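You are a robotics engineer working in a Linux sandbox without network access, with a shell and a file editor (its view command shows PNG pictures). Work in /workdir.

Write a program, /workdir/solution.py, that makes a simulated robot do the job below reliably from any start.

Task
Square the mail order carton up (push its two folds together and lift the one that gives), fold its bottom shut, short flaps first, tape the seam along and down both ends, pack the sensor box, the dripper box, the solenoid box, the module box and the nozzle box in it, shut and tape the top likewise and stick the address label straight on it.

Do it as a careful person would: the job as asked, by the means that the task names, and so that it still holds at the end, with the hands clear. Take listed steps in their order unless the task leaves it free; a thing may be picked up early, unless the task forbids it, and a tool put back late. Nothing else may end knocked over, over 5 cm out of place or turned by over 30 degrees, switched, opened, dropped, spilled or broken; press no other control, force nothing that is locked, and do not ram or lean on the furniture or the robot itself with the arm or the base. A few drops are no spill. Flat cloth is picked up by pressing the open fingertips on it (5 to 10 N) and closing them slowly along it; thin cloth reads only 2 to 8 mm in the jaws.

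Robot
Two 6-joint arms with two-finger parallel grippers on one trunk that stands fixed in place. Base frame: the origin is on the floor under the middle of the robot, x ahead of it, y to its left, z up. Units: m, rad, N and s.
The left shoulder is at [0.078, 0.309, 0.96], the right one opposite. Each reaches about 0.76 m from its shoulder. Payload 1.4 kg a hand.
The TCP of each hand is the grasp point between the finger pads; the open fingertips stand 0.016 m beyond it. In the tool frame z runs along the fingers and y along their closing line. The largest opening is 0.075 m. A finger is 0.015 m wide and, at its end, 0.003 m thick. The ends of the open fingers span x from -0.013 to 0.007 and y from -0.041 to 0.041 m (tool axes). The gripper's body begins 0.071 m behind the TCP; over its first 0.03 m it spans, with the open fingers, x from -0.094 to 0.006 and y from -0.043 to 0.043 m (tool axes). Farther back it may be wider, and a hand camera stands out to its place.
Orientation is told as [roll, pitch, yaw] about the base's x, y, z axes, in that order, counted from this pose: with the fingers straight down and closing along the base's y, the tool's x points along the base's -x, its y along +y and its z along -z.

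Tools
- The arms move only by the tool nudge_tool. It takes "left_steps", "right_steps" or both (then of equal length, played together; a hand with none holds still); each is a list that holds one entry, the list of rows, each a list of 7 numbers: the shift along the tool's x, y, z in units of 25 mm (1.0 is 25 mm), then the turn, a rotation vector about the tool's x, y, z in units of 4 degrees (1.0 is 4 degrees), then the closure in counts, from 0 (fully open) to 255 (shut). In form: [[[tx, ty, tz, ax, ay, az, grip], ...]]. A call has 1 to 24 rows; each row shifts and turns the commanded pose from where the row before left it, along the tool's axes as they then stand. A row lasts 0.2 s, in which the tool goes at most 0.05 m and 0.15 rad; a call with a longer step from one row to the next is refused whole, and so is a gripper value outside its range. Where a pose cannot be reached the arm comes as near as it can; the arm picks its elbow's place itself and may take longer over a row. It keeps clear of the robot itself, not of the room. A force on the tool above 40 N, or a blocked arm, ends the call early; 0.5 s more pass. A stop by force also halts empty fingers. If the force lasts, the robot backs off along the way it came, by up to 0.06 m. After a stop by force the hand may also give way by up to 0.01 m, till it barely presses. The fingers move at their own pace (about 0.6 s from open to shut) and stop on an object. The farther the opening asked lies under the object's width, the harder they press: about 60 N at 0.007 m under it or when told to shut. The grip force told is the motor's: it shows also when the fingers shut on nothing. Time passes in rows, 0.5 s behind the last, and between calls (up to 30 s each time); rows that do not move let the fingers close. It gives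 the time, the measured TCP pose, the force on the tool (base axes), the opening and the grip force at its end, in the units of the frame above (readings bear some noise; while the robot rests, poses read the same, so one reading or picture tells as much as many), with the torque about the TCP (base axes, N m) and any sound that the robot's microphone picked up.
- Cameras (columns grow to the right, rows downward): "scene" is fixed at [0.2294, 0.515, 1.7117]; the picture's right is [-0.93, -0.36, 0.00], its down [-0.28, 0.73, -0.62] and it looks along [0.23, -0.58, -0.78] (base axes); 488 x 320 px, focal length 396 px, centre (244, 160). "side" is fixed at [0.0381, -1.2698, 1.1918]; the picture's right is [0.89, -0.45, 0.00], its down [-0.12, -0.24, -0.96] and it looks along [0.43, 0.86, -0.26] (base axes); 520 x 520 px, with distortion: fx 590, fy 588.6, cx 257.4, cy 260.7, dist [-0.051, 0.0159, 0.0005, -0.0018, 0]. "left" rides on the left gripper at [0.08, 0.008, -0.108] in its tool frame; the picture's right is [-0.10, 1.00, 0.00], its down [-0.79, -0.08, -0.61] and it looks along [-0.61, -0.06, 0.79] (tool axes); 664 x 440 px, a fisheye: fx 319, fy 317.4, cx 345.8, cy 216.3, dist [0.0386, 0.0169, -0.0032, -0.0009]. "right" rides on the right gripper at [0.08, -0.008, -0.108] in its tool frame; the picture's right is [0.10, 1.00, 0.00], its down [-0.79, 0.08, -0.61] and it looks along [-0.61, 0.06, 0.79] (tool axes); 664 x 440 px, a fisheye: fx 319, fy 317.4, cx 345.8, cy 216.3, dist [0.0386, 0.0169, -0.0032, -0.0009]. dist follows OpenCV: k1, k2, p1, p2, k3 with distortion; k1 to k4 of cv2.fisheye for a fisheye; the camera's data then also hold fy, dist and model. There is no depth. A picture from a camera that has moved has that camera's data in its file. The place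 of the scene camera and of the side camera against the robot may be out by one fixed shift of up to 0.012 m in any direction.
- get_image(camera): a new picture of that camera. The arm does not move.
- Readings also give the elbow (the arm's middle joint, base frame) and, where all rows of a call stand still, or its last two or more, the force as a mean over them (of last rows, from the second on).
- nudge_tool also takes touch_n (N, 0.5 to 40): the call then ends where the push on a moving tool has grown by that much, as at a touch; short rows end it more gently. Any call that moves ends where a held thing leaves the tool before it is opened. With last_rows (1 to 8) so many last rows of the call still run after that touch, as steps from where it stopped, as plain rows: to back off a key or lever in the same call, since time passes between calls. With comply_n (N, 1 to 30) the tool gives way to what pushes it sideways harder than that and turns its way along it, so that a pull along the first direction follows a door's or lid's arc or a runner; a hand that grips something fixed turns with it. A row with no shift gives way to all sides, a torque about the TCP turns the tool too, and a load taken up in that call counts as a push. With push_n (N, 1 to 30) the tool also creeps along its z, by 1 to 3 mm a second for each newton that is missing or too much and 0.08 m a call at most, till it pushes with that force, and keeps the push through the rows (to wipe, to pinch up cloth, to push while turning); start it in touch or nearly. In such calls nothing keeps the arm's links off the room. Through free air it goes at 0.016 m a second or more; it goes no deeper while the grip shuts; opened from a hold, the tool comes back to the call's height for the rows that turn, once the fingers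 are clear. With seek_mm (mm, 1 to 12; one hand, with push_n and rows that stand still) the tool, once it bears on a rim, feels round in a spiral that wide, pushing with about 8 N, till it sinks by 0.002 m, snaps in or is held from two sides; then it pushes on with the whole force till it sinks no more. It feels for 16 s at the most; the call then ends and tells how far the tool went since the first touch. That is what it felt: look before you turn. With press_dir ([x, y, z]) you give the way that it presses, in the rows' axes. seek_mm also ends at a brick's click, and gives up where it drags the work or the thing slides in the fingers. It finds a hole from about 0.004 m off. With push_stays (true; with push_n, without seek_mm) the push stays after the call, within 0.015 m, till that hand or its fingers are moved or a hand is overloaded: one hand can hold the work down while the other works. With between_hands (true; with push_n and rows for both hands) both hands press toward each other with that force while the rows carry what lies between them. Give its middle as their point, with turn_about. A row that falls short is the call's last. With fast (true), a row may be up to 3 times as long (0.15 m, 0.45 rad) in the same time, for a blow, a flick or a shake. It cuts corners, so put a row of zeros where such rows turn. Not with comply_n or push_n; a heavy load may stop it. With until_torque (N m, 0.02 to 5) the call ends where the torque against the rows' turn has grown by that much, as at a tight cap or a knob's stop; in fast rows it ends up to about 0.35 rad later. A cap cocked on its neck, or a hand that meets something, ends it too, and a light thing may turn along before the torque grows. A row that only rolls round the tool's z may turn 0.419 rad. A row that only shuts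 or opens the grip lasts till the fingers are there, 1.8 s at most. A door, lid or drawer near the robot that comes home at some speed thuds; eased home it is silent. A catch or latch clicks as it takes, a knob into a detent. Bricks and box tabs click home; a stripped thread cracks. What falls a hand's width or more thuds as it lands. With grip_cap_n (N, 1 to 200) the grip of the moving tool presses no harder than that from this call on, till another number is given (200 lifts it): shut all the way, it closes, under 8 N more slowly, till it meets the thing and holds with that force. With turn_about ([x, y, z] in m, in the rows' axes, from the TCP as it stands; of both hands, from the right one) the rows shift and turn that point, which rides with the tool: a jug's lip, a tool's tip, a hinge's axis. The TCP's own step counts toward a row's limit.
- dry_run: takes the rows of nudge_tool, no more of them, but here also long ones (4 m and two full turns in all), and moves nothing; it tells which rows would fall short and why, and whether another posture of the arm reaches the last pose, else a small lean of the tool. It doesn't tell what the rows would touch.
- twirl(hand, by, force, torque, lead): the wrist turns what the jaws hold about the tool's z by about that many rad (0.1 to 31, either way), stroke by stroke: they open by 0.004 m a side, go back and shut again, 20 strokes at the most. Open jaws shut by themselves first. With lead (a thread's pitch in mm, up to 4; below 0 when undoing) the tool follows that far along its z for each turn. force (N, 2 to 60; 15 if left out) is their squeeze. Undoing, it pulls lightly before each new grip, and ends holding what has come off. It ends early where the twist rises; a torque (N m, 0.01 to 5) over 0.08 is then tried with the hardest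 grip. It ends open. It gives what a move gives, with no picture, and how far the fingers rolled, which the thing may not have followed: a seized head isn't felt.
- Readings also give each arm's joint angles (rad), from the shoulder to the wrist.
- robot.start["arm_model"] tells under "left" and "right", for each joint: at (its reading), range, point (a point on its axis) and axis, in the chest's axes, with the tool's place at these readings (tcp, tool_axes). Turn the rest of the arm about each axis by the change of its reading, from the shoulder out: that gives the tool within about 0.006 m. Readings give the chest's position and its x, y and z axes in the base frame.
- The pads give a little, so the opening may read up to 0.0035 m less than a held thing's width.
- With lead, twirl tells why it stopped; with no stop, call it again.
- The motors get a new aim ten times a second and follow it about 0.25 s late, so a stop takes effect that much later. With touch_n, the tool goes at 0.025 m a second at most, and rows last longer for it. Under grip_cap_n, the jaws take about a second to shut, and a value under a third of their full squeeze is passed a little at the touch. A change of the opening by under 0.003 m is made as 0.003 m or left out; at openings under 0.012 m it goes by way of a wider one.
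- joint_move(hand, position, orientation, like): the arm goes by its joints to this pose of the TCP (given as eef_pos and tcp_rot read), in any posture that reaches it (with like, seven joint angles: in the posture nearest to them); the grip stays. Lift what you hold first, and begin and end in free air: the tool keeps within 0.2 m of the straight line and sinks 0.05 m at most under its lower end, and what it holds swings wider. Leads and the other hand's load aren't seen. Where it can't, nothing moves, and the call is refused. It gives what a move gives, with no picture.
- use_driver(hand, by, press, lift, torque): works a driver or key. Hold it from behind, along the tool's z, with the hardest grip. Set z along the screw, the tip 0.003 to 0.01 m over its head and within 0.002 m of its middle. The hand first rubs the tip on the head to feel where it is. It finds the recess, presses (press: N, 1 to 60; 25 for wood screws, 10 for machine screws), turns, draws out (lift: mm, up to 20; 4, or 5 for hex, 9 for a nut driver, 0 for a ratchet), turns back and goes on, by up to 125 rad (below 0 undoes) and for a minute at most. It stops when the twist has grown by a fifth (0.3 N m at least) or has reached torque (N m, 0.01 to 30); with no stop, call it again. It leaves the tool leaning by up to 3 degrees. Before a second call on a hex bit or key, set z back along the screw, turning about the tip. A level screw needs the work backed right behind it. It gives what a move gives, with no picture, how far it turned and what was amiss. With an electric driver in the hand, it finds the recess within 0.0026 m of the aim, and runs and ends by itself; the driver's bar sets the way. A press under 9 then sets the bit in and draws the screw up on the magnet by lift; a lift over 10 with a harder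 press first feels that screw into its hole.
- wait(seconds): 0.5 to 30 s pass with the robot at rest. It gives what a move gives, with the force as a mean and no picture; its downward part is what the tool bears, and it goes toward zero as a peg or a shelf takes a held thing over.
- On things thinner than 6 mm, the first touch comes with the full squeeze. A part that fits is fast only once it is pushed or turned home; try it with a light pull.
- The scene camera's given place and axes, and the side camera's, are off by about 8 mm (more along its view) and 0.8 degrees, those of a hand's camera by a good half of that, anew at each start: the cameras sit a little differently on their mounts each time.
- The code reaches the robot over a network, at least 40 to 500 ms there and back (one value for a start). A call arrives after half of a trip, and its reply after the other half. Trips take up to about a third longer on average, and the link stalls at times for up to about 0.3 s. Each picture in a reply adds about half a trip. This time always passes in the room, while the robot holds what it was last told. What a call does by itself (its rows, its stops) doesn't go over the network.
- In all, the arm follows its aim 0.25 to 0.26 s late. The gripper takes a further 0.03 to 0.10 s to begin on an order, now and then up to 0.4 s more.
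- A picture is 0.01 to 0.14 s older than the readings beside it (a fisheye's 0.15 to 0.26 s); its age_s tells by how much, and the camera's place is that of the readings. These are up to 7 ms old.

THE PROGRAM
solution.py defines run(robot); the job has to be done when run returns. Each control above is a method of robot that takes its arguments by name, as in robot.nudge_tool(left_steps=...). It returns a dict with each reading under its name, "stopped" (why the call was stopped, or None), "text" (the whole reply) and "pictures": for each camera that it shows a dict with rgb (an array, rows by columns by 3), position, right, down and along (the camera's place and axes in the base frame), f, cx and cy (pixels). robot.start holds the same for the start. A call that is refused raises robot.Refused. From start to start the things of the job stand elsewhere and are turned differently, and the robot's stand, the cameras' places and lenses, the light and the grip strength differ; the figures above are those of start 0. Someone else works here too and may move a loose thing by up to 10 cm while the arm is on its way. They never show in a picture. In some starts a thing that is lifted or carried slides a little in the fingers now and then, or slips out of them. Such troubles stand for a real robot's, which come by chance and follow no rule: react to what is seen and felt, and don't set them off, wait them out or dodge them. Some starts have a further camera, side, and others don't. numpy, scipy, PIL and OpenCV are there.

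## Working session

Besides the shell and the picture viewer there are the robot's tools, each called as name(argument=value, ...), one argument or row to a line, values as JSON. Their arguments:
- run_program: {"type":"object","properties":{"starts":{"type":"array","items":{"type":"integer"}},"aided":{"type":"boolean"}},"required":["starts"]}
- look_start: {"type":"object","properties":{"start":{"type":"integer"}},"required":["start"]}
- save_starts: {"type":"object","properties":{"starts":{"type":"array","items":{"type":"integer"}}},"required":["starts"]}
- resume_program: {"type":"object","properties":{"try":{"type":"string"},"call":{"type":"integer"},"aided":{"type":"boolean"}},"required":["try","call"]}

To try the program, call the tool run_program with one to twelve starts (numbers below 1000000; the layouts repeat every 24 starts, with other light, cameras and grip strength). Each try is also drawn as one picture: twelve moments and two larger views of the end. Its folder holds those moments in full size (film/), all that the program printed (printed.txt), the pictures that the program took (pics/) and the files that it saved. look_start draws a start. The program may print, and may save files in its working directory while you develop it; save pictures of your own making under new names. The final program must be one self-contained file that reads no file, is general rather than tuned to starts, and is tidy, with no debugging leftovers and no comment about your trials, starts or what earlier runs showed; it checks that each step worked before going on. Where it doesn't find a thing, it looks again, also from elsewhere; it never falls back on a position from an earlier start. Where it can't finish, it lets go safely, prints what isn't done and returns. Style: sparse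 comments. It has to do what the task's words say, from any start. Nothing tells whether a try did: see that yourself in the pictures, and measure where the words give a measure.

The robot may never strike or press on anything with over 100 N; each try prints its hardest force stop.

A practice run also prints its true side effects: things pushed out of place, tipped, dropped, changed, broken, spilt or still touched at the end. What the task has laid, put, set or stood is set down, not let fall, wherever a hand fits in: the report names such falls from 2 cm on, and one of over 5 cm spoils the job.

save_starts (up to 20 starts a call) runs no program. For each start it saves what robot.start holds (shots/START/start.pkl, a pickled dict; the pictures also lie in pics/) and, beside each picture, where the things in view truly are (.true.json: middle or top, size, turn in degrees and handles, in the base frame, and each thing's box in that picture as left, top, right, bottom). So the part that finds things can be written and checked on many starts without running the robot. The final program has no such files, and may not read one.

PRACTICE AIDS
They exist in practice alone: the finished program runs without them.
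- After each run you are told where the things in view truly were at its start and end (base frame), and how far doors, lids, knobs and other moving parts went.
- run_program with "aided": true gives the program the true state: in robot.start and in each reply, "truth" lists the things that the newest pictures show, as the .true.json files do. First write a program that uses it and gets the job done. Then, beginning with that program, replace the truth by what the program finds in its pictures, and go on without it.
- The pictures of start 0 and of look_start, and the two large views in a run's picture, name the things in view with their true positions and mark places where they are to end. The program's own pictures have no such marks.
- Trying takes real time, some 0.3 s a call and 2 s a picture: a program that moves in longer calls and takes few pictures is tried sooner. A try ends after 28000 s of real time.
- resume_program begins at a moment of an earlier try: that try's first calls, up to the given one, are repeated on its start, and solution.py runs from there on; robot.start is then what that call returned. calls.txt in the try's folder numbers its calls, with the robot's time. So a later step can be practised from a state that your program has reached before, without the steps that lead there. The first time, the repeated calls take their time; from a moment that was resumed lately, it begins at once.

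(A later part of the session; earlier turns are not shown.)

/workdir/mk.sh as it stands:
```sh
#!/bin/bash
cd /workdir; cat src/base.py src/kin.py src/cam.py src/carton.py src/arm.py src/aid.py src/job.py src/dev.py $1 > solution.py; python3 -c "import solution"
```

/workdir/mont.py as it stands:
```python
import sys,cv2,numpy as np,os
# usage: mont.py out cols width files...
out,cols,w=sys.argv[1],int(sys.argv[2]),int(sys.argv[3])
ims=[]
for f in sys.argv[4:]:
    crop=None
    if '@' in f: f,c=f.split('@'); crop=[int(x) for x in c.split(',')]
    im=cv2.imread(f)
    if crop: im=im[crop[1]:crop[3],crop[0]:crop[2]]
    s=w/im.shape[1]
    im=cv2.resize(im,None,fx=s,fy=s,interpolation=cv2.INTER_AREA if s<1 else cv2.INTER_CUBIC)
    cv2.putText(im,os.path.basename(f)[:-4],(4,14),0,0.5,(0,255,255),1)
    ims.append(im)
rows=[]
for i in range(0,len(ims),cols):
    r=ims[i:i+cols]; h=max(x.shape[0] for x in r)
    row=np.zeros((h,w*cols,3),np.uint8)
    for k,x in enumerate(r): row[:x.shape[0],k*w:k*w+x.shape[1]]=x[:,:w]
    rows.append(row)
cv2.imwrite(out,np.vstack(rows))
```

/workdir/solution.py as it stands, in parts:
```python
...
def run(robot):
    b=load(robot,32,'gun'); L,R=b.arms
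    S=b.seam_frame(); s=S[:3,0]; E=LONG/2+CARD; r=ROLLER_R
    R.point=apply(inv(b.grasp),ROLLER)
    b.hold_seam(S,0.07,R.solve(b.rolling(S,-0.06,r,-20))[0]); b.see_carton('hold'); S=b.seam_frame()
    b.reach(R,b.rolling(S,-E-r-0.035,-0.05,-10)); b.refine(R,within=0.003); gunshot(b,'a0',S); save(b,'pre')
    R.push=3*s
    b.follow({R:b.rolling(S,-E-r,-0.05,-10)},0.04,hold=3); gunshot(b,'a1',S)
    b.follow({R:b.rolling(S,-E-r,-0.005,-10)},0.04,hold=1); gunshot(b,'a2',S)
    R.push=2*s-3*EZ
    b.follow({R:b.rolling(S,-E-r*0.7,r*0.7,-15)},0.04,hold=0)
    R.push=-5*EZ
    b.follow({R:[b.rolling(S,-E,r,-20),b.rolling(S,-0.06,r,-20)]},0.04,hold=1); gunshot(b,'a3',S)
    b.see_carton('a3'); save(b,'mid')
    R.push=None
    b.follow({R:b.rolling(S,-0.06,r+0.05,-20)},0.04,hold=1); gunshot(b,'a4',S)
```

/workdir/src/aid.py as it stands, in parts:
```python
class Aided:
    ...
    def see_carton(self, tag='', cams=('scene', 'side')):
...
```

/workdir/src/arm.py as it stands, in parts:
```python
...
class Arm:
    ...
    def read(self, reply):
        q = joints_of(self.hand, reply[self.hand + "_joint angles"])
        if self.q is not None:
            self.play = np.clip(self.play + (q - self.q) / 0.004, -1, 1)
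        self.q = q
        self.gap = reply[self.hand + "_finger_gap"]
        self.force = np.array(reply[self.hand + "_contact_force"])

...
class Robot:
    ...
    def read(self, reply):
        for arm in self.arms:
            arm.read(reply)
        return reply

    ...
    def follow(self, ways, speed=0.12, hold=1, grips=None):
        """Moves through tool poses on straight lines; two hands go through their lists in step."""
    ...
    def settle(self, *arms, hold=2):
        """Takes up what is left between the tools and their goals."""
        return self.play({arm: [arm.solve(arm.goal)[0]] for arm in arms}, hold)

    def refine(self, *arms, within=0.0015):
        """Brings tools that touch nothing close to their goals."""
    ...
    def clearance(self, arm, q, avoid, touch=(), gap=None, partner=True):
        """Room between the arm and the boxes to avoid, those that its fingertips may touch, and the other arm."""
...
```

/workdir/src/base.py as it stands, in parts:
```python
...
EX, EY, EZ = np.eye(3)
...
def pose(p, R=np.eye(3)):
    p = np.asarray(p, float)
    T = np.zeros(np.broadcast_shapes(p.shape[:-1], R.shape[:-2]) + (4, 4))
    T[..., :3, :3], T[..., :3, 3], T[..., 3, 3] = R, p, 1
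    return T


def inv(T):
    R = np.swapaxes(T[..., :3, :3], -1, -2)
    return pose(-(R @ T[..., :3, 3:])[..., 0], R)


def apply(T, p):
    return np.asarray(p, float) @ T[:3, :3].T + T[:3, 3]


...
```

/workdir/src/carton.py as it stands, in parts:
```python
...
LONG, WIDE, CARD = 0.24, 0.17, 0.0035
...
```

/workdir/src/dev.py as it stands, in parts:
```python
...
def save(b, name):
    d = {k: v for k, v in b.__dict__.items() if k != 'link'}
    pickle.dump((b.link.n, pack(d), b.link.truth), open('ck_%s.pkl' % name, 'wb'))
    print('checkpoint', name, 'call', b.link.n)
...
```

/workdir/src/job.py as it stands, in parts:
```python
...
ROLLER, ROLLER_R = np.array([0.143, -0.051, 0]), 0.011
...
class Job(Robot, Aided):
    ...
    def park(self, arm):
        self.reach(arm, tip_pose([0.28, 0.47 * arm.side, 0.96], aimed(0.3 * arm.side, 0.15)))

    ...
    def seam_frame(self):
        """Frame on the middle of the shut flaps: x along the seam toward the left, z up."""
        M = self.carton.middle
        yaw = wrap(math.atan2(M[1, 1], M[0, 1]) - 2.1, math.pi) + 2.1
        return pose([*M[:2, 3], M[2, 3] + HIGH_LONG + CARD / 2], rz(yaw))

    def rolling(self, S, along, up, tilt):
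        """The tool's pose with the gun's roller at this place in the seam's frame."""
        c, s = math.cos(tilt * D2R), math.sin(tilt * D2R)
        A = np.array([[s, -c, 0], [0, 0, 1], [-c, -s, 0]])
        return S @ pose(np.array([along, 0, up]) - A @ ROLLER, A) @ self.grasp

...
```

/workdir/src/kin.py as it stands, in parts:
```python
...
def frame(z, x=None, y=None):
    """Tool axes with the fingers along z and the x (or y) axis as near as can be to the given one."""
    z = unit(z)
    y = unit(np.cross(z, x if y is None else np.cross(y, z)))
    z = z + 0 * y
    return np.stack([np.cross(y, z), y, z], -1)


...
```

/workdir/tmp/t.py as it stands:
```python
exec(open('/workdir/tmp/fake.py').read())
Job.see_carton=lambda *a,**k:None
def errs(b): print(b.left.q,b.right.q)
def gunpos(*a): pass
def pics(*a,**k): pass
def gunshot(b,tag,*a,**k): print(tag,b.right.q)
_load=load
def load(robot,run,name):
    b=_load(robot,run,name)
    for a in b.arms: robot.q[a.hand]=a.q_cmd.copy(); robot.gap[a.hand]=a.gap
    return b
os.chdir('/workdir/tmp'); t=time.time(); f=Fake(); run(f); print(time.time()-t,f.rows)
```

resume_program(
  try="032_start0",
  call=132,
  aided=true,
)

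```text
start 0: the program ran to its end; ended at 297 s after 27 calls; force stops 1, the hardest at 67 N; side effects: order carton back bottom is still touched; order carton front bottom is still touched; order gun is still touched; picture: runs/033_start0/film.png
truly, at the start (base frame, m): mail order carton middle [0.53, -0.195, 0.742], turned -90.0 degrees; sensor box middle [0.725, -0.097, 0.76], turned -152.0 degrees; mail order carton inside top [0.485, -0.195, 0.828], turned -90.0 degrees; dripper box middle [0.408, 0.034, 0.757], turned 169.0 degrees; solenoid box middle [0.668, 0.163, 0.76], turned 23.0 degrees; module box middle [0.424, 0.176, 0.756], turned -95.0 degrees; nozzle box middle [0.62, -0.018, 0.755], turned 13.0 degrees; address label middle [0.705, 0.045, 0.815], turned -90.0 degrees; mail order carton front bottom flap middle [0.436, -0.195, 0.742], turned to 0.0 degrees (shut 90.0, open 0.0); mail order carton left bottom flap middle [0.44, -0.16, 0.749], turned to 0.0 degrees (shut 90.0, open 0.0); mail order carton back bottom flap middle [0.436, -0.365, 0.752], turned to 0.0 degrees (shut 90.0, open 0.0); mail order carton left wall middle [0.53, -0.16, 0.749], turned to 2.0 degrees (shut 90.0, open 0.0); mail order carton right bottom flap middle [0.44, -0.4, 0.745], turned to -0.0 degrees (shut 90.0, open 0.0); mail order carton back wall middle [0.53, -0.365, 0.752], turned to 178.0 degrees (shut 90.0, open 0.0); mail order carton right wall middle [0.53, -0.4, 0.745], turned to 2.0 degrees (shut 90.0, open 0.0); mail order carton left top flap middle [0.62, -0.16, 0.749], turned to 0.0 degrees (shut 90.0, open 0.0)
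truly, at the end (base frame, m): mail order carton middle [0.428, -0.18, 0.876], turned -57.0 degrees; sensor box middle [0.725, -0.097, 0.76], turned -152.0 degrees; mail order carton inside top [0.501, -0.133, 0.921], turned -57.0 degrees; dripper box middle [0.408, 0.034, 0.757], turned 169.0 degrees; solenoid box middle [0.668, 0.163, 0.76], turned 23.0 degrees; module box middle [0.424, 0.176, 0.756], turned -95.0 degrees; nozzle box middle [0.62, -0.012, 0.755], turned 7.0 degrees; address label middle [0.705, 0.045, 0.815], turned -90.0 degrees; mail order carton left bottom flap middle [0.458, -0.07, 0.916], turned to 99.2 degrees (shut 90.0, open 0.0); mail order carton left wall middle [0.436, -0.034, 0.876], turned to 87.7 degrees (shut 90.0, open 0.0); red tape gun middle [0.539, -0.191, 1.137], turned -59.0 degrees; mail order carton front bottom flap middle [0.464, -0.157, 0.927], turned to 90.5 degrees (shut 90.0, open 0.0); mail order carton back bottom flap middle [0.541, -0.115, 0.927], turned to 90.3 degrees (shut 90.0, open 0.0); mail order carton back wall middle [0.577, -0.092, 0.876], turned to 92.3 degrees (shut 90.0, open 0.0); mail order carton left top flap middle [0.437, -0.034, 0.786], turned to 0.9 degrees (shut 90.0, open 0.0); mail order carton right bottom flap middle [0.547, -0.201, 0.921], turned to 92.4 degrees (shut 90.0, open 0.0)
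truly, parts that move: mail order carton front bottom flap turns from 90 (shut) to 0 (open) degrees: 0 at the start, -1.5 to 90.5 on the way, 90.5 at the end; mail order carton left bottom flap turns from 90 (shut) to 0 (open) degrees: 0 at the start, 0 to 99.5 on the way, 99.2 at the end; mail order carton back bottom flap turns from 90 (shut) to 0 (open) degrees: 0 at the start, -1.5 to 90.3 on the way, 90.3 at the end; mail order carton left wall turns from 90 (shut) to 0 (open) degrees: 2 at the start, 2 to 92.1 on the way, 87.7 at the end; mail order carton right bottom flap turns from 90 (shut) to 0 (open) degrees: -0 at the start, -0 to 92.7 on the way, 92.4 at the end; mail order carton back wall turns from 90 (shut) to 0 (open) degrees: 178 at the start, 87.9 to 178 on the way, 92.3 at the end; mail order carton right wall turns from 90 (shut) to 0 (open) degrees: 2 at the start, 2 to 92.1 on the way, 87.7 at the end; mail order carton left top flap turns from 90 (shut) to 0 (open) degrees: 0 at the start, 0 to 1.2 on the way, 0.9 at the end
hold 40.0 0.0 -1.0 [0.247 0.436 0.548]
[139 274s] hold mid [ 0.501 -0.137  0.876] X [-0.  0. -1.] Y [-0.54  0.84  0.  ] shear 88 flaps [89 92 90 99] [-1  0  4  1]
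 [144] a0 roller [-170.   -2.  -49.] tilt -11 F [0.5 1.  1. ] gap 0.0217 
checkpoint pre call 144
 [147] a1 roller [-132.    8.  -56.] tilt -8 F [ 2.4 -3.  -2.2] gap 0.0217 
 [150] a2 roller [-133.    3.  -13.] tilt -9 F [2.9 0.  0.4] gap 0.0217 
 [154] a3 roller [-128.   43.  -18.] tilt -25 F [7.8 1.3 2.1] gap 0.0217 
[156 294s] a3 mid [ 0.502 -0.136  0.876] X [-0. -0. -1.] Y [-0.54  0.84 -0.  ] shear 88 flaps [90 92 90 99] [-1  0  4  1]
checkpoint mid call 156
 [159] a4 roller [-65.   3.  54.] tilt -20 F [0.7 1.4 1.6] gap 0.0217
```

```bash
cd /workdir/runs/033_start0 && python3 ../../mont.py ../../tmp/m.png 4 330 a0_side.png@150,20,400,330 a2_side.png@150,20,400,330 a3_side.png@150,20,400,330 a4_side.png@150,20,400,330 a0_scene.png@150,10,350,210 a2_scene.png@150,10,350,210 a3_scene.png@150,10,350,210 a4_scene.png@150,10,350,210
```

```text
(no output)
```

View /workdir/tmp/m.png

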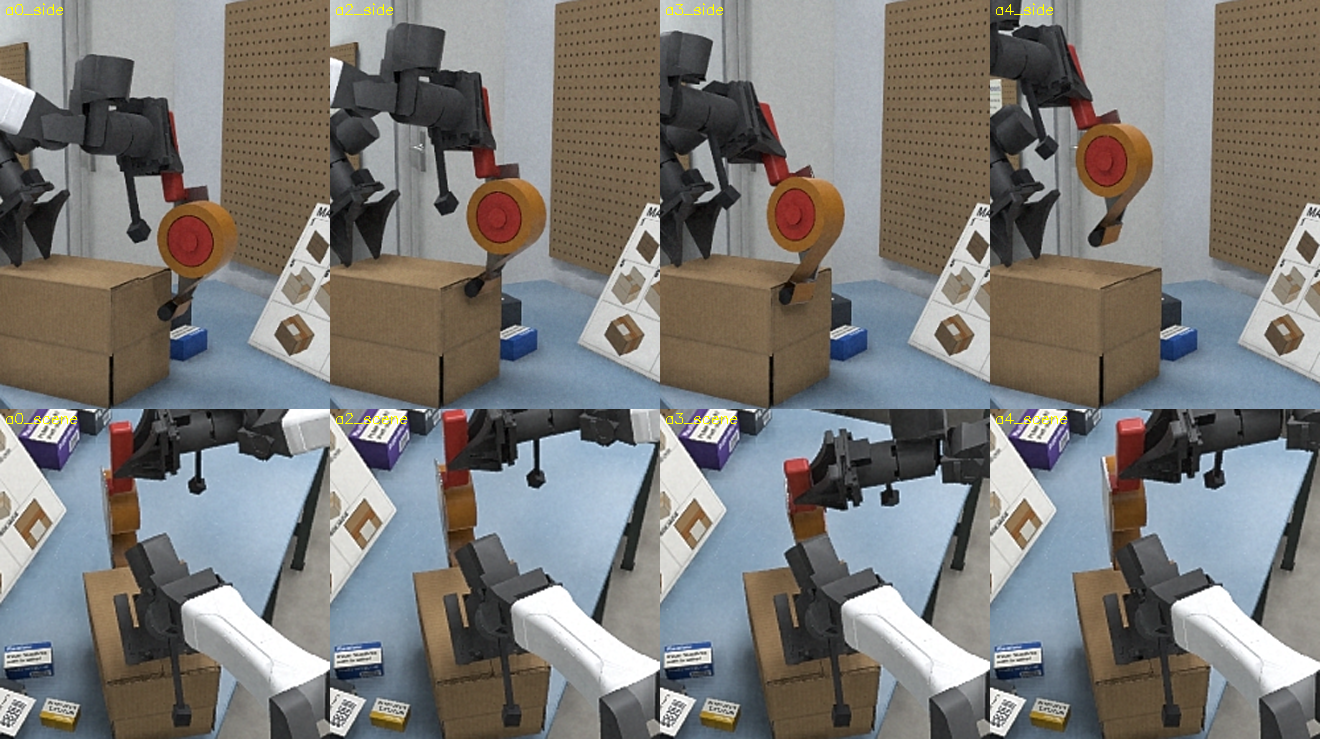

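```bash
cd /workdir/runs/033_start0 && python3 ../../mont.py ../../tmp/m.png 3 440 a1_side.png@240,160,340,280 a3_side.png@215,145,315,265 a4_side.png@205,100,305,220; ls ../008_start0 ../009_start0 ../012_start0 | tr '\n' ' '
```

```text
../008_start0: calls.txt film film.png hand_right.png pics printed.txt solution.py  ../009_start0: a_right.png b_right.png c_right.png calls.txt ck_grip.pkl ck_mid.pkl d_right.png film film.png l1_left.png l2_left.png l3_left.png mid_right.png mid_scene.png mid_side.png pics pre_right.png pre_side.png printed.txt shut_right.png solution.py up_right.png up_side.png  ../012_start0: calls.txt ck_press.pkl ck_run.pkl d14_left.png d14_side.png d4_left.png d4_side.png d8_left.png d8_side.png film film.png lift0_left.png lift0_side.png lift1_left.png lift1_side.png lift2_left.png lift2_side.png lift3_left.png lift3_side.png near_left.png near_side.png over_side.png pics press_left.png press_side.png printed.txt solution.py touch_left.png touch_side.png up_side.png 
```

View /workdir/tmp/m.png

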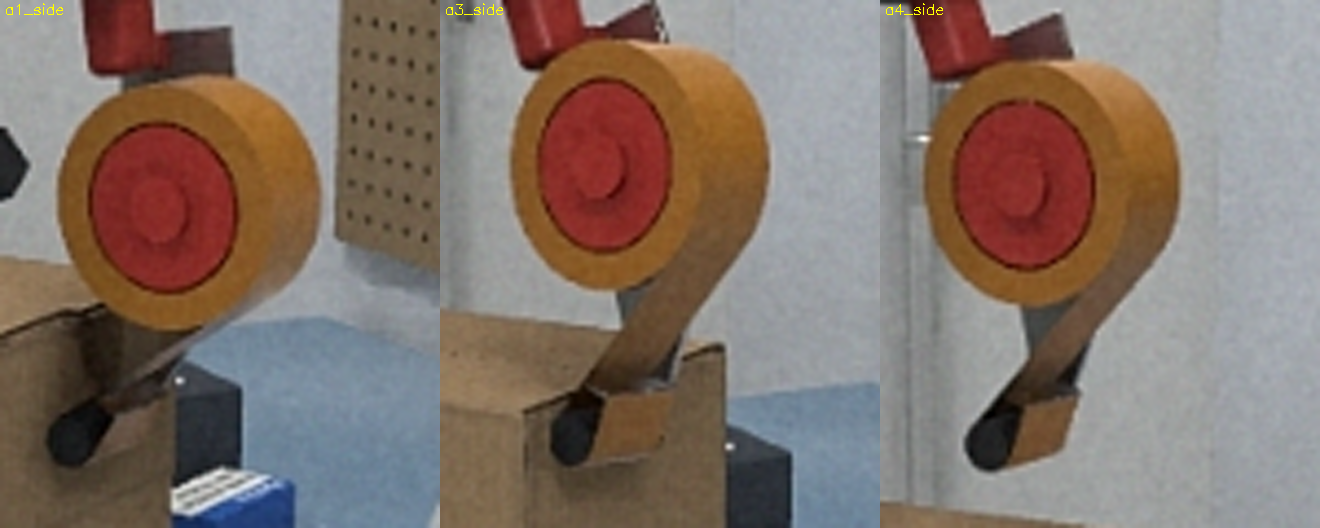

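```bash
cd /workdir/runs && python3 ../mont.py ../tmp/m.png 2 660 008_start0/hand_right.png 009_start0/l1_left.png 009_start0/l2_left.png 012_start0/press_left.png
```

```text
(no output)
```

View /workdir/tmp/m.png

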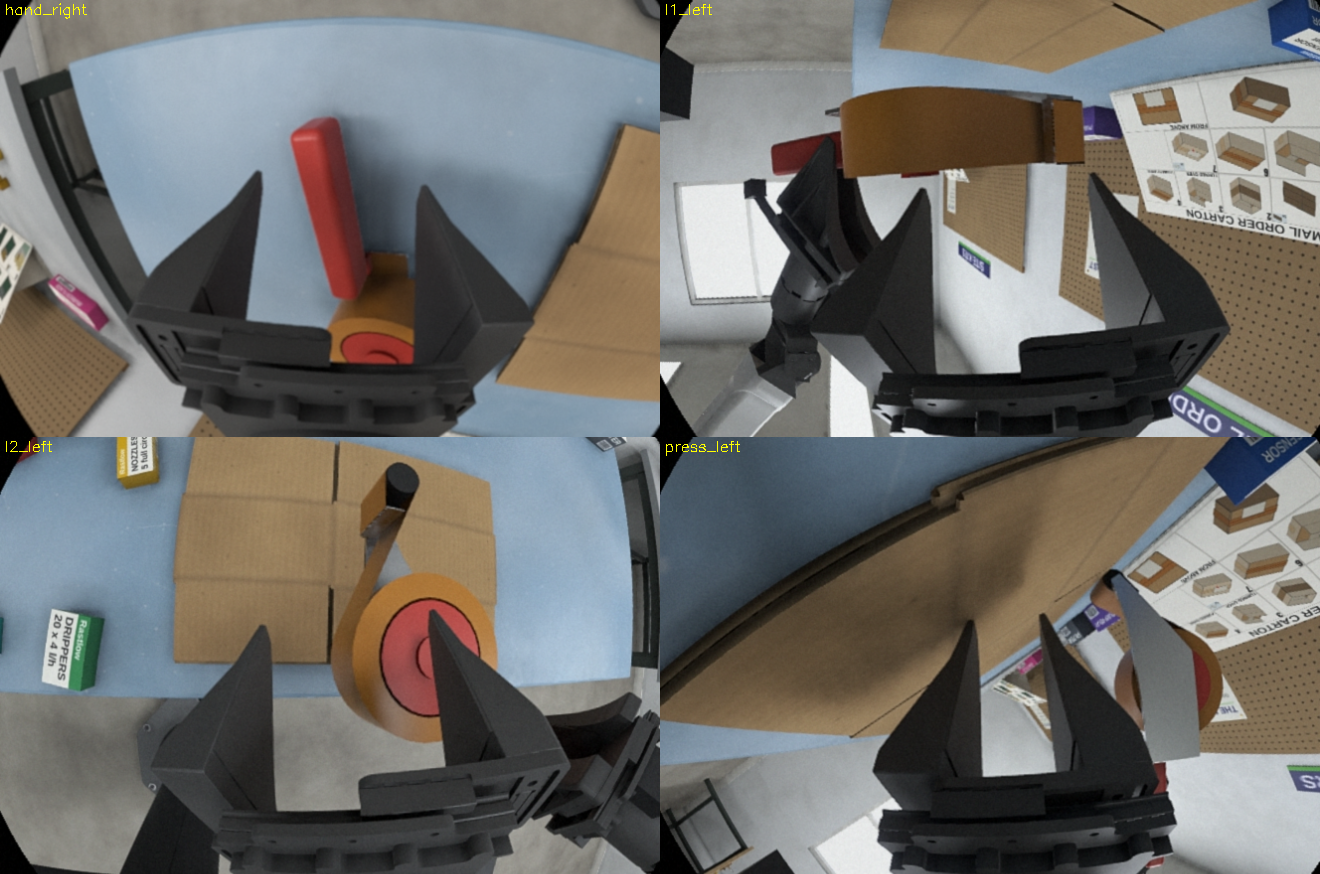

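```bash
cd /workdir
cat > exp15.py <<'E'
def run(robot):
    b=load(robot,33,'pre'); L,R=b.arms
    S=b.seam_frame(); s=S[:3,0]; E=LONG/2+CARD; r=ROLLER_R
    b.follow({R:[b.rolling(S,-E-r-0.035,0.05,-10)]},0.08)
    for tag,beta,F in (('A',-45,9),('B',0,9),('C',45,6)):
        b.follow({R:b.rolling(S,-0.105,r+0.025,beta)},0.1); b.refine(R,within=0.003)
        print(b.clearance(R,R.q,()))
        b.follow({R:b.rolling(S,-0.105,r,beta)},0.04,hold=0)
        R.push=-F*EZ; b.settle(R,hold=3); gunshot(b,tag+'0',S,('side',))
        b.follow({R:b.rolling(S,-0.05,r,beta)},0.04,hold=2); gunshot(b,tag+'1',S,('side',))
        R.push=None
        b.follow({R:b.rolling(S,-0.05,r+0.03,beta)},0.04,hold=1); gunshot(b,tag+'2',S,('side',))
E
./mk.sh exp15.py; python3 tmp/t.py | grep -v step
```

```text
0.0870033121348021
A0 [ 0.454 -0.109  0.683 -1.816 -0.037 -0.631]
A1 [ 0.638 -0.147  0.685 -1.876  0.146 -0.617]
A2 [ 0.637 -0.212  0.478 -1.927  0.154 -0.794]
0.16750489171510824
B0 [-0.102  0.191  0.145 -1.582 -0.641 -0.095]
B1 [ 0.02   0.038  0.281 -1.64  -0.522 -0.069]
B2 [ 0.02   0.025  0.072 -1.668 -0.536 -0.038]
0.16110910636127085
C0 [-0.381  0.748 -0.299 -1.863 -0.985  0.566]
C1 [-0.314  0.537 -0.003 -2.033 -0.92   0.605]
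C2 [-0.314  0.483 -0.131 -1.888 -0.939  0.727]
0.044088125228881836 139
```

resume_program(
  try="033_start0",
  call=144,
  aided=true,
)

```text
start 0: the program ran to its end; ended at 326 s after 32 calls; force stops 0; side effects: order carton back bottom is still touched; order carton front bottom is still touched; order gun is still touched; picture: runs/034_start0/film.png
truly, at the start (base frame, m): mail order carton middle [0.53, -0.195, 0.742], turned -90.0 degrees; sensor box middle [0.725, -0.097, 0.76], turned -152.0 degrees; mail order carton inside top [0.485, -0.195, 0.828], turned -90.0 degrees; dripper box middle [0.408, 0.034, 0.757], turned 169.0 degrees; solenoid box middle [0.668, 0.163, 0.76], turned 23.0 degrees; module box middle [0.424, 0.176, 0.756], turned -95.0 degrees; nozzle box middle [0.62, -0.018, 0.755], turned 13.0 degrees; address label middle [0.705, 0.045, 0.815], turned -90.0 degrees; mail order carton front bottom flap middle [0.436, -0.195, 0.742], turned to 0.0 degrees (shut 90.0, open 0.0); mail order carton left bottom flap middle [0.44, -0.16, 0.749], turned to 0.0 degrees (shut 90.0, open 0.0); mail order carton back bottom flap middle [0.436, -0.365, 0.752], turned to 0.0 degrees (shut 90.0, open 0.0); mail order carton left wall middle [0.53, -0.16, 0.749], turned to 2.0 degrees (shut 90.0, open 0.0); mail order carton right bottom flap middle [0.44, -0.4, 0.745], turned to -0.0 degrees (shut 90.0, open 0.0); mail order carton back wall middle [0.53, -0.365, 0.752], turned to 178.0 degrees (shut 90.0, open 0.0); mail order carton right wall middle [0.53, -0.4, 0.745], turned to 2.0 degrees (shut 90.0, open 0.0); mail order carton left top flap middle [0.62, -0.16, 0.749], turned to 0.0 degrees (shut 90.0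, open 0.0)
truly, at the end (base frame, m): mail order carton middle [0.43, -0.179, 0.876], turned -57.0 degrees; sensor box middle [0.725, -0.097, 0.76], turned -152.0 degrees; mail order carton inside top [0.503, -0.132, 0.921], turned -57.0 degrees; dripper box middle [0.408, 0.034, 0.757], turned 169.0 degrees; solenoid box middle [0.668, 0.163, 0.76], turned 23.0 degrees; module box middle [0.424, 0.176, 0.756], turned -95.0 degrees; nozzle box middle [0.62, -0.012, 0.755], turned 7.0 degrees; address label middle [0.705, 0.045, 0.815], turned -90.0 degrees; mail order carton left bottom flap middle [0.461, -0.069, 0.916], turned to 99.2 degrees (shut 90.0, open 0.0); mail order carton left wall middle [0.439, -0.032, 0.876], turned to 87.7 degrees (shut 90.0, open 0.0); red tape gun middle [0.608, -0.299, 1.029], turned 123.0 degrees; mail order carton front bottom flap middle [0.467, -0.156, 0.927], turned to 90.5 degrees (shut 90.0, open 0.0); mail order carton back bottom flap middle [0.543, -0.114, 0.927], turned to 90.3 degrees (shut 90.0, open 0.0); mail order carton back wall middle [0.58, -0.09, 0.876], turned to 92.3 degrees (shut 90.0, open 0.0); mail order carton left top flap middle [0.439, -0.033, 0.786], turned to 0.9 degrees (shut 90.0, open 0.0); mail order carton right bottom flap middle [0.549, -0.2, 0.921], turned to 92.4 degrees (shut 90.0, open 0.0)
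truly, parts that move: mail order carton front bottom flap turns from 90 (shut) to 0 (open) degrees: 0 at the start, 0 to 90.5 on the way, 90.5 at the end; mail order carton left bottom flap turns from 90 (shut) to 0 (open) degrees: 0 at the start, 0 to 99.2 on the way, 99.2 at the end; mail order carton back bottom flap turns from 90 (shut) to 0 (open) degrees: 0 at the start, 0 to 90.4 on the way, 90.3 at the end; mail order carton left wall turns from 90 (shut) to 0 (open) degrees: 2 at the start, 2 to 87.8 on the way, 87.7 at the end; mail order carton right bottom flap turns from 90 (shut) to 0 (open) degrees: -0 at the start, -0 to 92.4 on the way, 92.4 at the end; mail order carton back wall turns from 90 (shut) to 0 (open) degrees: 178 at the start, 92.2 to 178 on the way, 92.3 at the end; mail order carton right wall turns from 90 (shut) to 0 (open) degrees: 2 at the start, 2 to 87.7 on the way, 87.7 at the end; mail order carton left top flap turns from 90 (shut) to 0 (open) degrees: 0 at the start, 0 to 0.9 on the way, 0.9 at the end
0.0014217776507416697
   [151] heard: rip
 [152] A0 roller [-99.  -2.  10.] tilt -43 F [-1.2 -0.9 -9.6] gap 0.0217 
stopped: None ['right hand out of reach, approached as far as the arm can: row 6 (row 6: the arm would meet the other arm; short by 0.007 m and 0.0 rad)']
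 [155] A1 roller [-96.  22.  10.] tilt -43 F [-2.1 -2.5 -5.3] gap 0.0217 
 [157] A2 roller [-76.  14.  41.] tilt -45 F [4.  2.  2.8] gap 0.0217 
0.15449479567823696
 [162] B0 roller [-107.   -1.   10.] tilt -0 F [ 0.1  0.4 -8.7] gap 0.0217 
   [163] heard: rip
 [164] B1 roller [-63.   1.  10.] tilt -2 F [ 0.7 -0.7 -9.6] gap 0.0217 
 [166] B2 roller [-52.   2.  41.] tilt -0 F [ 0.2 -0.2  0. ] gap 0.0217 
0.15851042562747167
   [171] heard: rip
 [172] C0 roller [-104.   -1.   12.] tilt 45 F [ 0.  -0.1 -6.1] gap 0.0217 
   [173] heard: rip
 [174] C1 roller [-54.   2.  11.] tilt 45 F [ 1.1 -1.  -7.2] gap 0.0217 
 [176] C2 roller [-55.  -0.  38.] tilt 45 F [ 0.4 -0.1  0.1] gap 0.0217
```

```bash
cd /workdir; cd runs/034_start0 && python3 ../../mont.py ../../tmp/m.png 3 440 A0_side.png@190,140,330,260 A1_side.png@190,140,330,260 A2_side.png@190,140,330,260 B0_side.png@190,140,330,260 B1_side.png@190,140,330,260 B2_side.png@190,140,330,260 C0_side.png@190,140,330,260 C1_side.png@190,140,330,260 C2_side.png@190,140,330,260
```

```text
(no output)
```

View /workdir/tmp/m.png

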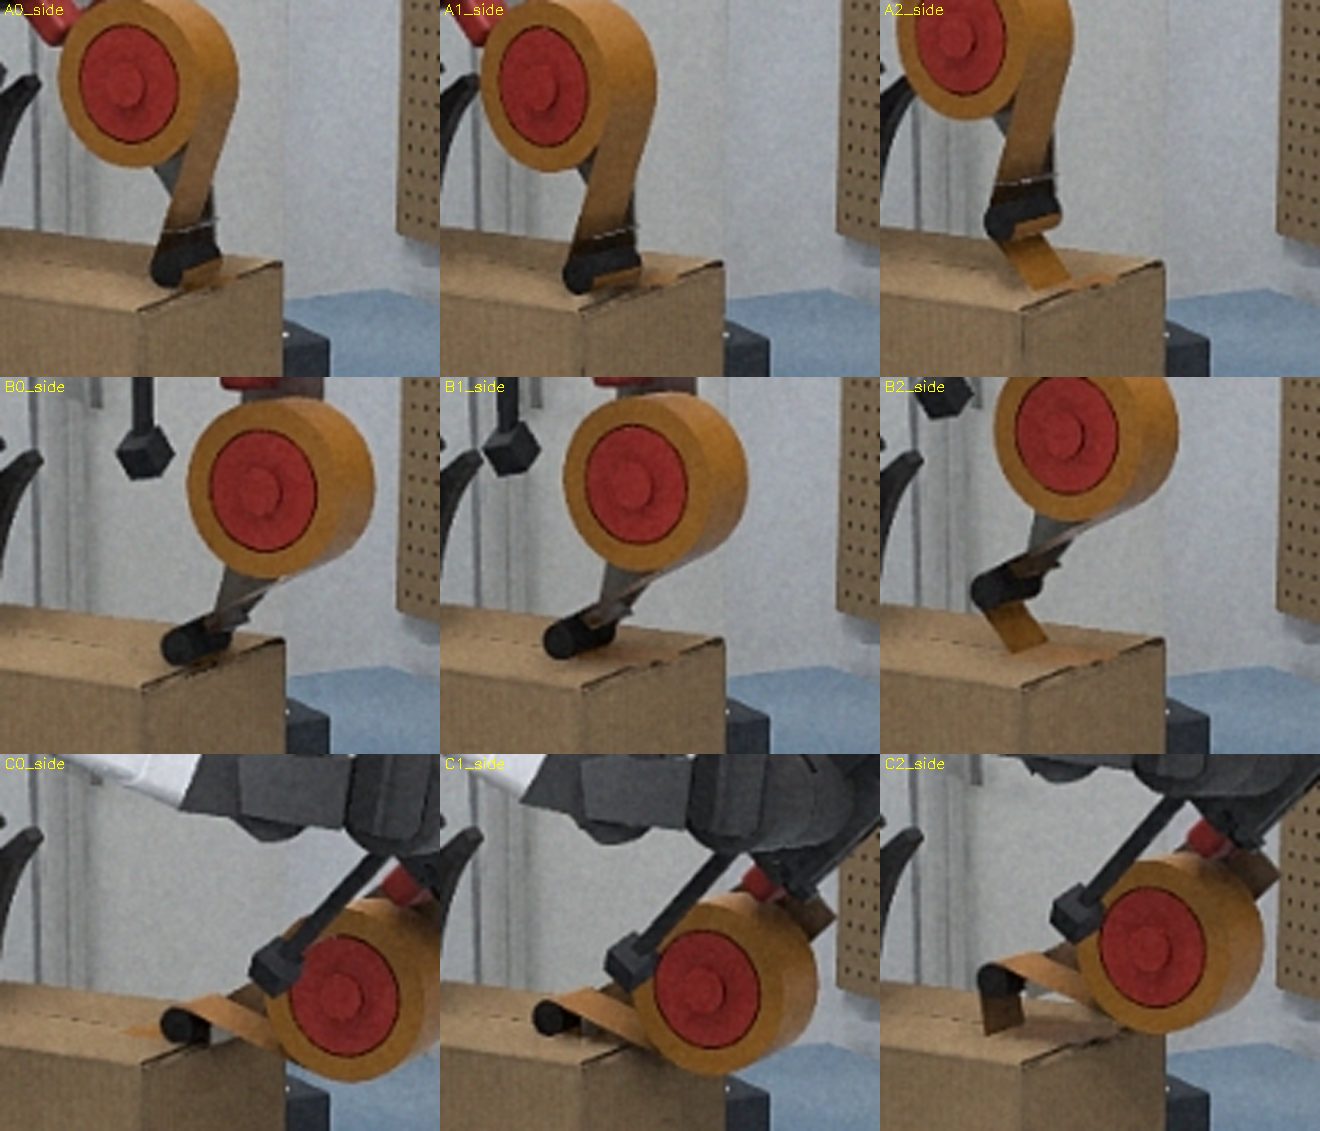

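```bash
cd /workdir; cat > exp15.py <<'E'
def run(robot):
    b=load(robot,33,'pre'); L,R=b.arms
    S=b.seam_frame(); s=S[:3,0]; E=LONG/2+CARD; r=ROLLER_R
    g=lambda *a: b.rolling(S,*a); shot=lambda t: gunshot(b,t,S,('side',))
    b.follow({R:g(-E-r-0.02,-0.04,30)},0.08); b.refine(R,within=0.003)
    b.follow({R:g(-E-r,-0.04,30)},0.04,hold=0)
    R.push=5*s; b.settle(R,hold=3); shot('a')
    b.follow({R:g(-E-r,-0.008,30)},0.03,hold=1); shot('b')
    R.push=None
    b.follow({R:[g(-E-r,0.008,30),g(-E-0.004,r+0.006,25),g(-E+0.006,r,20)]},0.03,hold=0)
    R.push=-8*EZ
    b.follow({R:g(-0.0,r,15)},0.05,hold=1); shot('c'); print(b.clearance(R,R.q,()))
    L.push=None
    b.follow({L:pose(0.05*EZ+0.03*s)@L.goal},0.08); b.park(L); b.see_carton('free'); save(b,'half')
    b.follow({R:[g(0.06,r,-20),g(E-0.004,r,-52)]},0.05,hold=1); shot('d'); save(b,'end')
    R.push=None
    b.follow({R:[g(E+r,r,-52),g(E+r+0.002,-0.005,-52),g(E+r-0.002,-0.05,-52)]},0.04,hold=1); shot('e'); b.see_carton('down')
    b.follow({R:[g(E+r+0.006,-0.055,-20)]},0.05,hold=1); shot('f')
    b.follow({R:[g(E+r+0.012,-0.065,10)]},0.05,hold=1); shot('g')
    b.follow({R:[g(E+r+0.06,-0.04,10)]},0.05,hold=1); shot('h'); b.see_carton('cut')
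E
./mk.sh exp15.py; python3 tmp/t.py | grep -v step
```

```text
a [-0.328  0.645 -0.183 -1.803 -1.078  0.513]
b [-0.328  0.567 -0.308 -1.686 -1.058  0.513]
c [-0.027  0.045  0.295 -1.771 -0.583  0.121]
0.09315498808116941
checkpoint half call 154
d [ 1.201  0.153  0.451 -2.058  0.725 -0.746]
checkpoint end call 156
e [ 1.231  0.239  0.557 -2.374  0.749 -0.878]
f [ 0.905 -0.147  0.586 -2.069  0.376 -0.314]
g [ 0.458 -0.125  0.709 -2.212 -0.124  0.183]
h [ 0.618 -0.22   0.611 -2.042  0.056  0.201]
0.04088115692138672 182
```

resume_program(
  try="033_start0",
  call=144,
  aided=true,
)

```text
start 0: the program ran to its end; ended at 332 s after 30 calls; force stops 0; side effects: order dripper on the floor; order carton is still touched; order gun is still touched; picture: runs/035_start0/film.png
truly, at the start (base frame, m): mail order carton middle [0.53, -0.195, 0.742], turned -90.0 degrees; sensor box middle [0.725, -0.097, 0.76], turned -152.0 degrees; mail order carton inside top [0.485, -0.195, 0.828], turned -90.0 degrees; dripper box middle [0.408, 0.034, 0.757], turned 169.0 degrees; solenoid box middle [0.668, 0.163, 0.76], turned 23.0 degrees; module box middle [0.424, 0.176, 0.756], turned -95.0 degrees; nozzle box middle [0.62, -0.018, 0.755], turned 13.0 degrees; address label middle [0.705, 0.045, 0.815], turned -90.0 degrees; mail order carton front bottom flap middle [0.436, -0.195, 0.742], turned to 0.0 degrees (shut 90.0, open 0.0); mail order carton left bottom flap middle [0.44, -0.16, 0.749], turned to 0.0 degrees (shut 90.0, open 0.0); mail order carton back bottom flap middle [0.436, -0.365, 0.752], turned to 0.0 degrees (shut 90.0, open 0.0); mail order carton left wall middle [0.53, -0.16, 0.749], turned to 2.0 degrees (shut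 90.0, open 0.0); mail order carton right bottom flap middle [0.44, -0.4, 0.745], turned to -0.0 degrees (shut 90.0, open 0.0); mail order carton back wall middle [0.53, -0.365, 0.752], turned to 178.0 degrees (shut 90.0, open 0.0); mail order carton right wall middle [0.53, -0.4, 0.745], turned to 2.0 degrees (shut 90.0, open 0.0); mail order carton left top flap middle [0.62, -0.16, 0.749], turned to 0.0 degrees (shut 90.0, open 0.0)
truly, at the end (base frame, m): mail order carton middle [0.227, 0.059, 0.821], turned -69.0 degrees; sensor box middle [0.725, -0.097, 0.76], turned -152.0 degrees; dripper box middle [0.299, 0.203, 0.017], turned -10.0 degrees; solenoid box middle [0.668, 0.163, 0.76], turned 23.0 degrees; module box middle [0.403, 0.275, 0.756], turned -148.0 degrees; nozzle box middle [0.62, -0.012, 0.755], turned 7.0 degrees; address label middle [0.705, 0.045, 0.815], turned -90.0 degrees; red tape gun middle [0.456, -0.053, 1.034], turned 103.0 degrees; mail order carton right wall middle [0.338, -0.015, 0.882], turned to 92.1 degrees (shut 90.0, open 0.0); mail order carton right bottom flap middle [0.3, 0.024, 0.912], turned to 92.2 degrees (shut 90.0, open 0.0); mail order carton back bottom flap middle [0.3, 0.12, 0.948], turned to 52.9 degrees (shut 90.0, open 0.0); mail order carton back wall middle [0.365, 0.134, 0.896], turned to 87.9 degrees (shut 90.0, open 0.0); mail order carton left wall middle [0.253, 0.209, 0.836], turned to 92.1 degrees (shut 90.0, open 0.0); mail order carton right top flap middle [0.381, -0.015, 0.802], turned to -0.0 degrees (shut 90.0, open 0.0); mail order carton left bottom flap middle [0.25, 0.17, 0.88], turned to 99.0 degrees (shut 90.0, open 0.0); mail order carton front bottom flap middle [0.218, 0.073,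 0.904], turned to 52.8 degrees (shut 90.0, open 0.0)
truly, parts that move: mail order carton front bottom flap turns from 90 (shut) to 0 (open) degrees: 0 at the start, 0 to 90.5 on the way, 52.8 at the end; mail order carton left bottom flap turns from 90 (shut) to 0 (open) degrees: 0 at the start, 0 to 99.2 on the way, 99 at the end; mail order carton back bottom flap turns from 90 (shut) to 0 (open) degrees: 0 at the start, 0 to 90.3 on the way, 52.9 at the end; mail order carton left wall turns from 90 (shut) to 0 (open) degrees: 2 at the start, 2 to 92.1 on the way, 92.1 at the end; mail order carton right bottom flap turns from 90 (shut) to 0 (open) degrees: -0 at the start, -0 to 92.4 on the way, 92.2 at the end; mail order carton back wall turns from 90 (shut) to 0 (open) degrees: 178 at the start, 87.9 to 178 on the way, 87.9 at the end; mail order carton right wall turns from 90 (shut) to 0 (open) degrees: 2 at the start, 2 to 92.1 on the way, 92.1 at the end; mail order carton left top flap turns from 90 (shut) to 0 (open) degrees: 0 at the start, 0 to 0.9 on the way, 0.9 at the end
   [149] heard: rip
 [150] a roller [-132.    3.  -47.] tilt 32 F [ 4.8  0.1 -0.3] gap 0.0217 
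   [151] heard: rip
 [152] b roller [-132.    5.  -12.] tilt 32 F [ 4.9 -0.9 -0.2] gap 0.0217 
 [155] c roller [-123.   17.  -38.] tilt 0 F [ 8.5 -0.7 -0.3] gap 0.0219 
0.1699335105215814
   [156] heard: rip
[159 309s] free mid [ 0.456 -0.055  0.876] X [-0. -0. -1.] Y [-0.41  0.91 -0.  ] shear 88 flaps [53 92 53 99] [-1  0  4  1]
checkpoint half call 159
   [160] heard: snap, thud
 [162] d roller [127.  20. -51.] tilt -49 F [1.7 1.6 2.5] gap 0.0217 
checkpoint end call 162
 [164] e roller [128.  -1. -60.] tilt -53 F [1.8 2.3 2.1] gap 0.0217 
[166 322s] down mid [0.288 0.081 0.854] X [ 0.47  0.   -0.88] Y [-0.25  0.96 -0.13] shear 92 flaps [53 92 53 99] [-1  0  1  1]
 [168] f roller [146.  -2. -53.] tilt -20 F [-0.3 -0.3 -0.3] gap 0.0217 
 [170] g roller [146.   1. -75.] tilt 10 F [-1.1  3.9  4.2] gap 0.0217 
 [172] h roller [172. -15. -28.] tilt 9 F [ 1.9 -0.3 -1.6] gap 0.0217 
[174 332s] cut mid [0.296 0.097 0.859] X [ 0.48  0.   -0.88] Y [-0.35  0.92 -0.19] shear 92 flaps [53 92 53 99] [-1  0  1  1]
```

```bash
cd /workdir; cat > exp15.py <<'E'
def run(robot):
    b=load(robot,33,'pre'); L,R=b.arms
    S=b.seam_frame(); s=S[:3,0]; E=LONG/2+CARD; r=ROLLER_R
    g=lambda *a: b.rolling(S,*a); shot=lambda t: gunshot(b,t,S,('side',))
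    at=lambda: apply(inv(S),apply(R.T,R.point))
    b.follow({R:g(-E-r-0.02,-0.035,30)},0.08); b.refine(R,within=0.003)
    b.follow({R:g(-E-r,-0.035,30)},0.04,hold=0)
    R.push=5*s; b.settle(R,hold=2)
    b.follow({R:g(-E-r,0.0,30)},0.03,hold=1); shot('b')
    R.push=2*EZ
    b.follow({R:g(-E-r,0.022,30)},0.03,hold=1); shot('b2')
    R.push=None
    b.follow({R:[g(-E+0.012,0.024,25),g(-E+0.012,r,25)]},0.03,hold=1); shot('b3')
    if at()[2]<0.006: return
    R.push=-8*EZ
    b.follow({R:g(0.01,r,15)},0.05,hold=1); shot('c'); print(b.clearance(R,R.q,()))
    L.push=None
    b.follow({L:pose(0.05*EZ+0.03*s)@L.goal},0.08); b.park(L); b.see_carton('free'); save(b,'half')
    b.follow({R:[g(0.06,r,-15),g(E-0.015,r,-52)]},0.05,hold=1); shot('d'); save(b,'end')
    R.push=None
    b.follow({R:[g(E+r+0.005,r+0.003,-52),g(E+r+0.005,-0.005,-52),g(E+r,-0.05,-52)]},0.04,hold=1); shot('e'); b.see_carton('down'); save(b,'down')
    b.follow({R:[g(E+r+0.006,-0.055,-20)]},0.05,hold=1); shot('f')
    b.follow({R:[g(E+r+0.012,-0.065,10)]},0.05,hold=1); shot('g')
    b.follow({R:[g(E+r+0.06,-0.04,10)]},0.05,hold=1); shot('h'); b.see_carton('cut')
E
./mk.sh exp15.py
```

```text
(no output)
```

resume_program(
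  try="033_start0",
  call=144,
  aided=true,
)

```text
start 0: the program ran to its end; ended at 332 s after 30 calls; force stops 0; side effects: order dripper on the floor; order gun is still touched; picture: runs/036_start0/film.png
truly, at the start (base frame, m): mail order carton middle [0.53, -0.195, 0.742], turned -90.0 degrees; sensor box middle [0.725, -0.097, 0.76], turned -152.0 degrees; mail order carton inside top [0.485, -0.195, 0.828], turned -90.0 degrees; dripper box middle [0.408, 0.034, 0.757], turned 169.0 degrees; solenoid box middle [0.668, 0.163, 0.76], turned 23.0 degrees; module box middle [0.424, 0.176, 0.756], turned -95.0 degrees; nozzle box middle [0.62, -0.018, 0.755], turned 13.0 degrees; address label middle [0.705, 0.045, 0.815], turned -90.0 degrees; mail order carton front bottom flap middle [0.436, -0.195, 0.742], turned to 0.0 degrees (shut 90.0, open 0.0); mail order carton left bottom flap middle [0.44, -0.16, 0.749], turned to 0.0 degrees (shut 90.0, open 0.0); mail order carton back bottom flap middle [0.436, -0.365, 0.752], turned to 0.0 degrees (shut 90.0, open 0.0); mail order carton left wall middle [0.53, -0.16, 0.749], turned to 2.0 degrees (shut 90.0, open 0.0); mail order carton right bottom flap middle [0.44, -0.4, 0.745], turned to -0.0 degrees (shut 90.0, open 0.0); mail order carton back wall middle [0.53, -0.365, 0.752], turned to 178.0 degrees (shut 90.0, open 0.0); mail order carton right wall middle [0.53, -0.4, 0.745], turned to 2.0 degrees (shut 90.0, open 0.0); mail order carton left top flap middle [0.62, -0.16, 0.749], turned to 0.0 degrees (shut 90.0, open 0.0)
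truly, at the end (base frame, m): mail order carton middle [0.416, 0.108, 0.876], turned -67.0 degrees; sensor box middle [0.725, -0.097, 0.76], turned -152.0 degrees; mail order carton inside top [0.496, 0.141, 0.921], turned -67.0 degrees; dripper box middle [0.364, -0.044, 0.017], turned 85.0 degrees; solenoid box middle [0.668, 0.163, 0.76], turned 23.0 degrees; module box middle [0.405, 0.261, 0.756], turned -155.0 degrees; nozzle box middle [0.647, 0.018, 0.755], turned -10.0 degrees; address label middle [0.705, 0.045, 0.815], turned -90.0 degrees; red tape gun middle [0.443, -0.043, 1.018], turned 122.0 degrees; mail order carton front bottom flap middle [0.448, 0.121, 0.953], turned to 53.1 degrees (shut 90.0, open 0.0); mail order carton right bottom flap middle [0.524, 0.071, 0.922], turned to 91.9 degrees (shut 90.0, open 0.0); mail order carton right wall middle [0.542, 0.032, 0.876], turned to 91.9 degrees (shut 90.0, open 0.0); mail order carton back bottom flap middle [0.542, 0.167, 0.953], turned to 53.4 degrees (shut 90.0, open 0.0); mail order carton left wall middle [0.448, 0.257, 0.876], turned to 91.9 degrees (shut 90.0, open 0.0); mail order carton left bottom flap middle [0.466, 0.218, 0.916], turned to 99.1 degrees (shut 90.0, open 0.0); mail order carton right top flap middle [0.541, 0.032, 0.787], turned to 0.4 degrees (shut 90.0, open 0.0)
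truly, parts that move: mail order carton front bottom flap turns from 90 (shut) to 0 (open) degrees: 0 at the start, 0 to 90.5 on the way, 53.1 at the end; mail order carton left bottom flap turns from 90 (shut) to 0 (open) degrees: 0 at the start, 0 to 99.2 on the way, 99.1 at the end; mail order carton back bottom flap turns from 90 (shut) to 0 (open) degrees: 0 at the start, 0 to 90.3 on the way, 53.4 at the end; mail order carton left wall turns from 90 (shut) to 0 (open) degrees: 2 at the start, 2 to 91.9 on the way, 91.9 at the end; mail order carton right bottom flap turns from 90 (shut) to 0 (open) degrees: -0 at the start, -0 to 92.4 on the way, 91.9 at the end; mail order carton back wall turns from 90 (shut) to 0 (open) degrees: 178 at the start, 88.1 to 178 on the way, 88.1 at the end; mail order carton right wall turns from 90 (shut) to 0 (open) degrees: 2 at the start, 2 to 91.9 on the way, 91.9 at the end; mail order carton left top flap turns from 90 (shut) to 0 (open) degrees: 0 at the start, 0 to 1.2 on the way, 1.2 at the end
   [147] heard: rip
   [148] heard: rip
 [149] b roller [-132.    3.   -9.] tilt 31 F [ 4.6 -0.2  0.6] gap 0.0217 
 [151] b2 roller [-139.   -1.   22.] tilt 29 F [ 0.8 -0.6  1. ] gap 0.0217 
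 [153] b3 roller [-122.    1.   12.] tilt 24 F [ 1.  -1.1 -0.7] gap 0.0217 
 [155] c roller [-121.   17.  -38.] tilt -1 F [ 9.  -0.8 -0.6] gap 0.0221 
0.16465857392418637
   [156] heard: rip
   [157] heard: snap, thud, thud
[159 309s] free mid [0.495 0.144 0.876] X [ 0.  0. -1.] Y [-0.38  0.92  0.  ] shear 92 flaps [53 92 90 99] [-1  0  4  1]
checkpoint half call 159
 [162] d roller [115.  26. -51.] tilt -49 F [1.2 0.9 2. ] gap 0.0217 
checkpoint end call 162
 [164] e roller [133.  -1. -52.] tilt -52 F [0.9 0.9 1.4] gap 0.0217 
[166 321s] down mid [0.495 0.144 0.876] X [-0. -0. -1.] Y [-0.39  0.92  0.  ] shear 92 flaps [53 92 53 99] [-1  0  4  1]
checkpoint down call 166
 [168] f roller [142.  -2. -53.] tilt -20 F [-0.  -0.3 -0.6] gap 0.0217 
 [170] g roller [147.   4. -68.] tilt 9 F [ 0.2 -0.2  0.4] gap 0.0217 
 [172] h roller [187.  -0. -43.] tilt 10 F [0.5 0.  0. ] gap 0.0217 
[174 331s] cut mid [0.495 0.144 0.876] X [-0. -0. -1.] Y [-0.38  0.92 -0.  ] shear 92 flaps [53 92 53 99] [-1  0  4  1]
```

```bash
cd /workdir && python3 - <<'E'
s=open('exp15.py').read()
s=s.replace('''    R.push=None
    b.follow({R:[g(-E+0.012,0.024,25),g(-E+0.012,r,25)]},0.03,hold=1); shot('b3')
    if at()[2]<0.006: return
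    R.push=-8*EZ
    b.follow({R:g(0.01,r,15)},0.05,hold=1); shot('c'); print(b.clearance(R,R.q,()))
''','''    R.push=2*s
    b.follow({R:[g(-E+0.025,0.022,15),g(-E+0.03,r,10)]},0.03,hold=1); shot('b3')
    if at()[2]<0.006 or at()[0]<-E+0.012: return
    R.push=-8*EZ+2*s
    b.follow({R:g(0.01,r,10)},0.05,hold=1); shot('c'); print(b.clearance(R,R.q,()))
    if at()[2]<0.006: return
''').replace("shot('d'); save(b,'end')","shot('d'); save(b,'end')\n    if at()[2]<0.006: return")
open('exp15.py','w').write(s)
E
./mk.sh exp15.py
```

```text
(no output)
```

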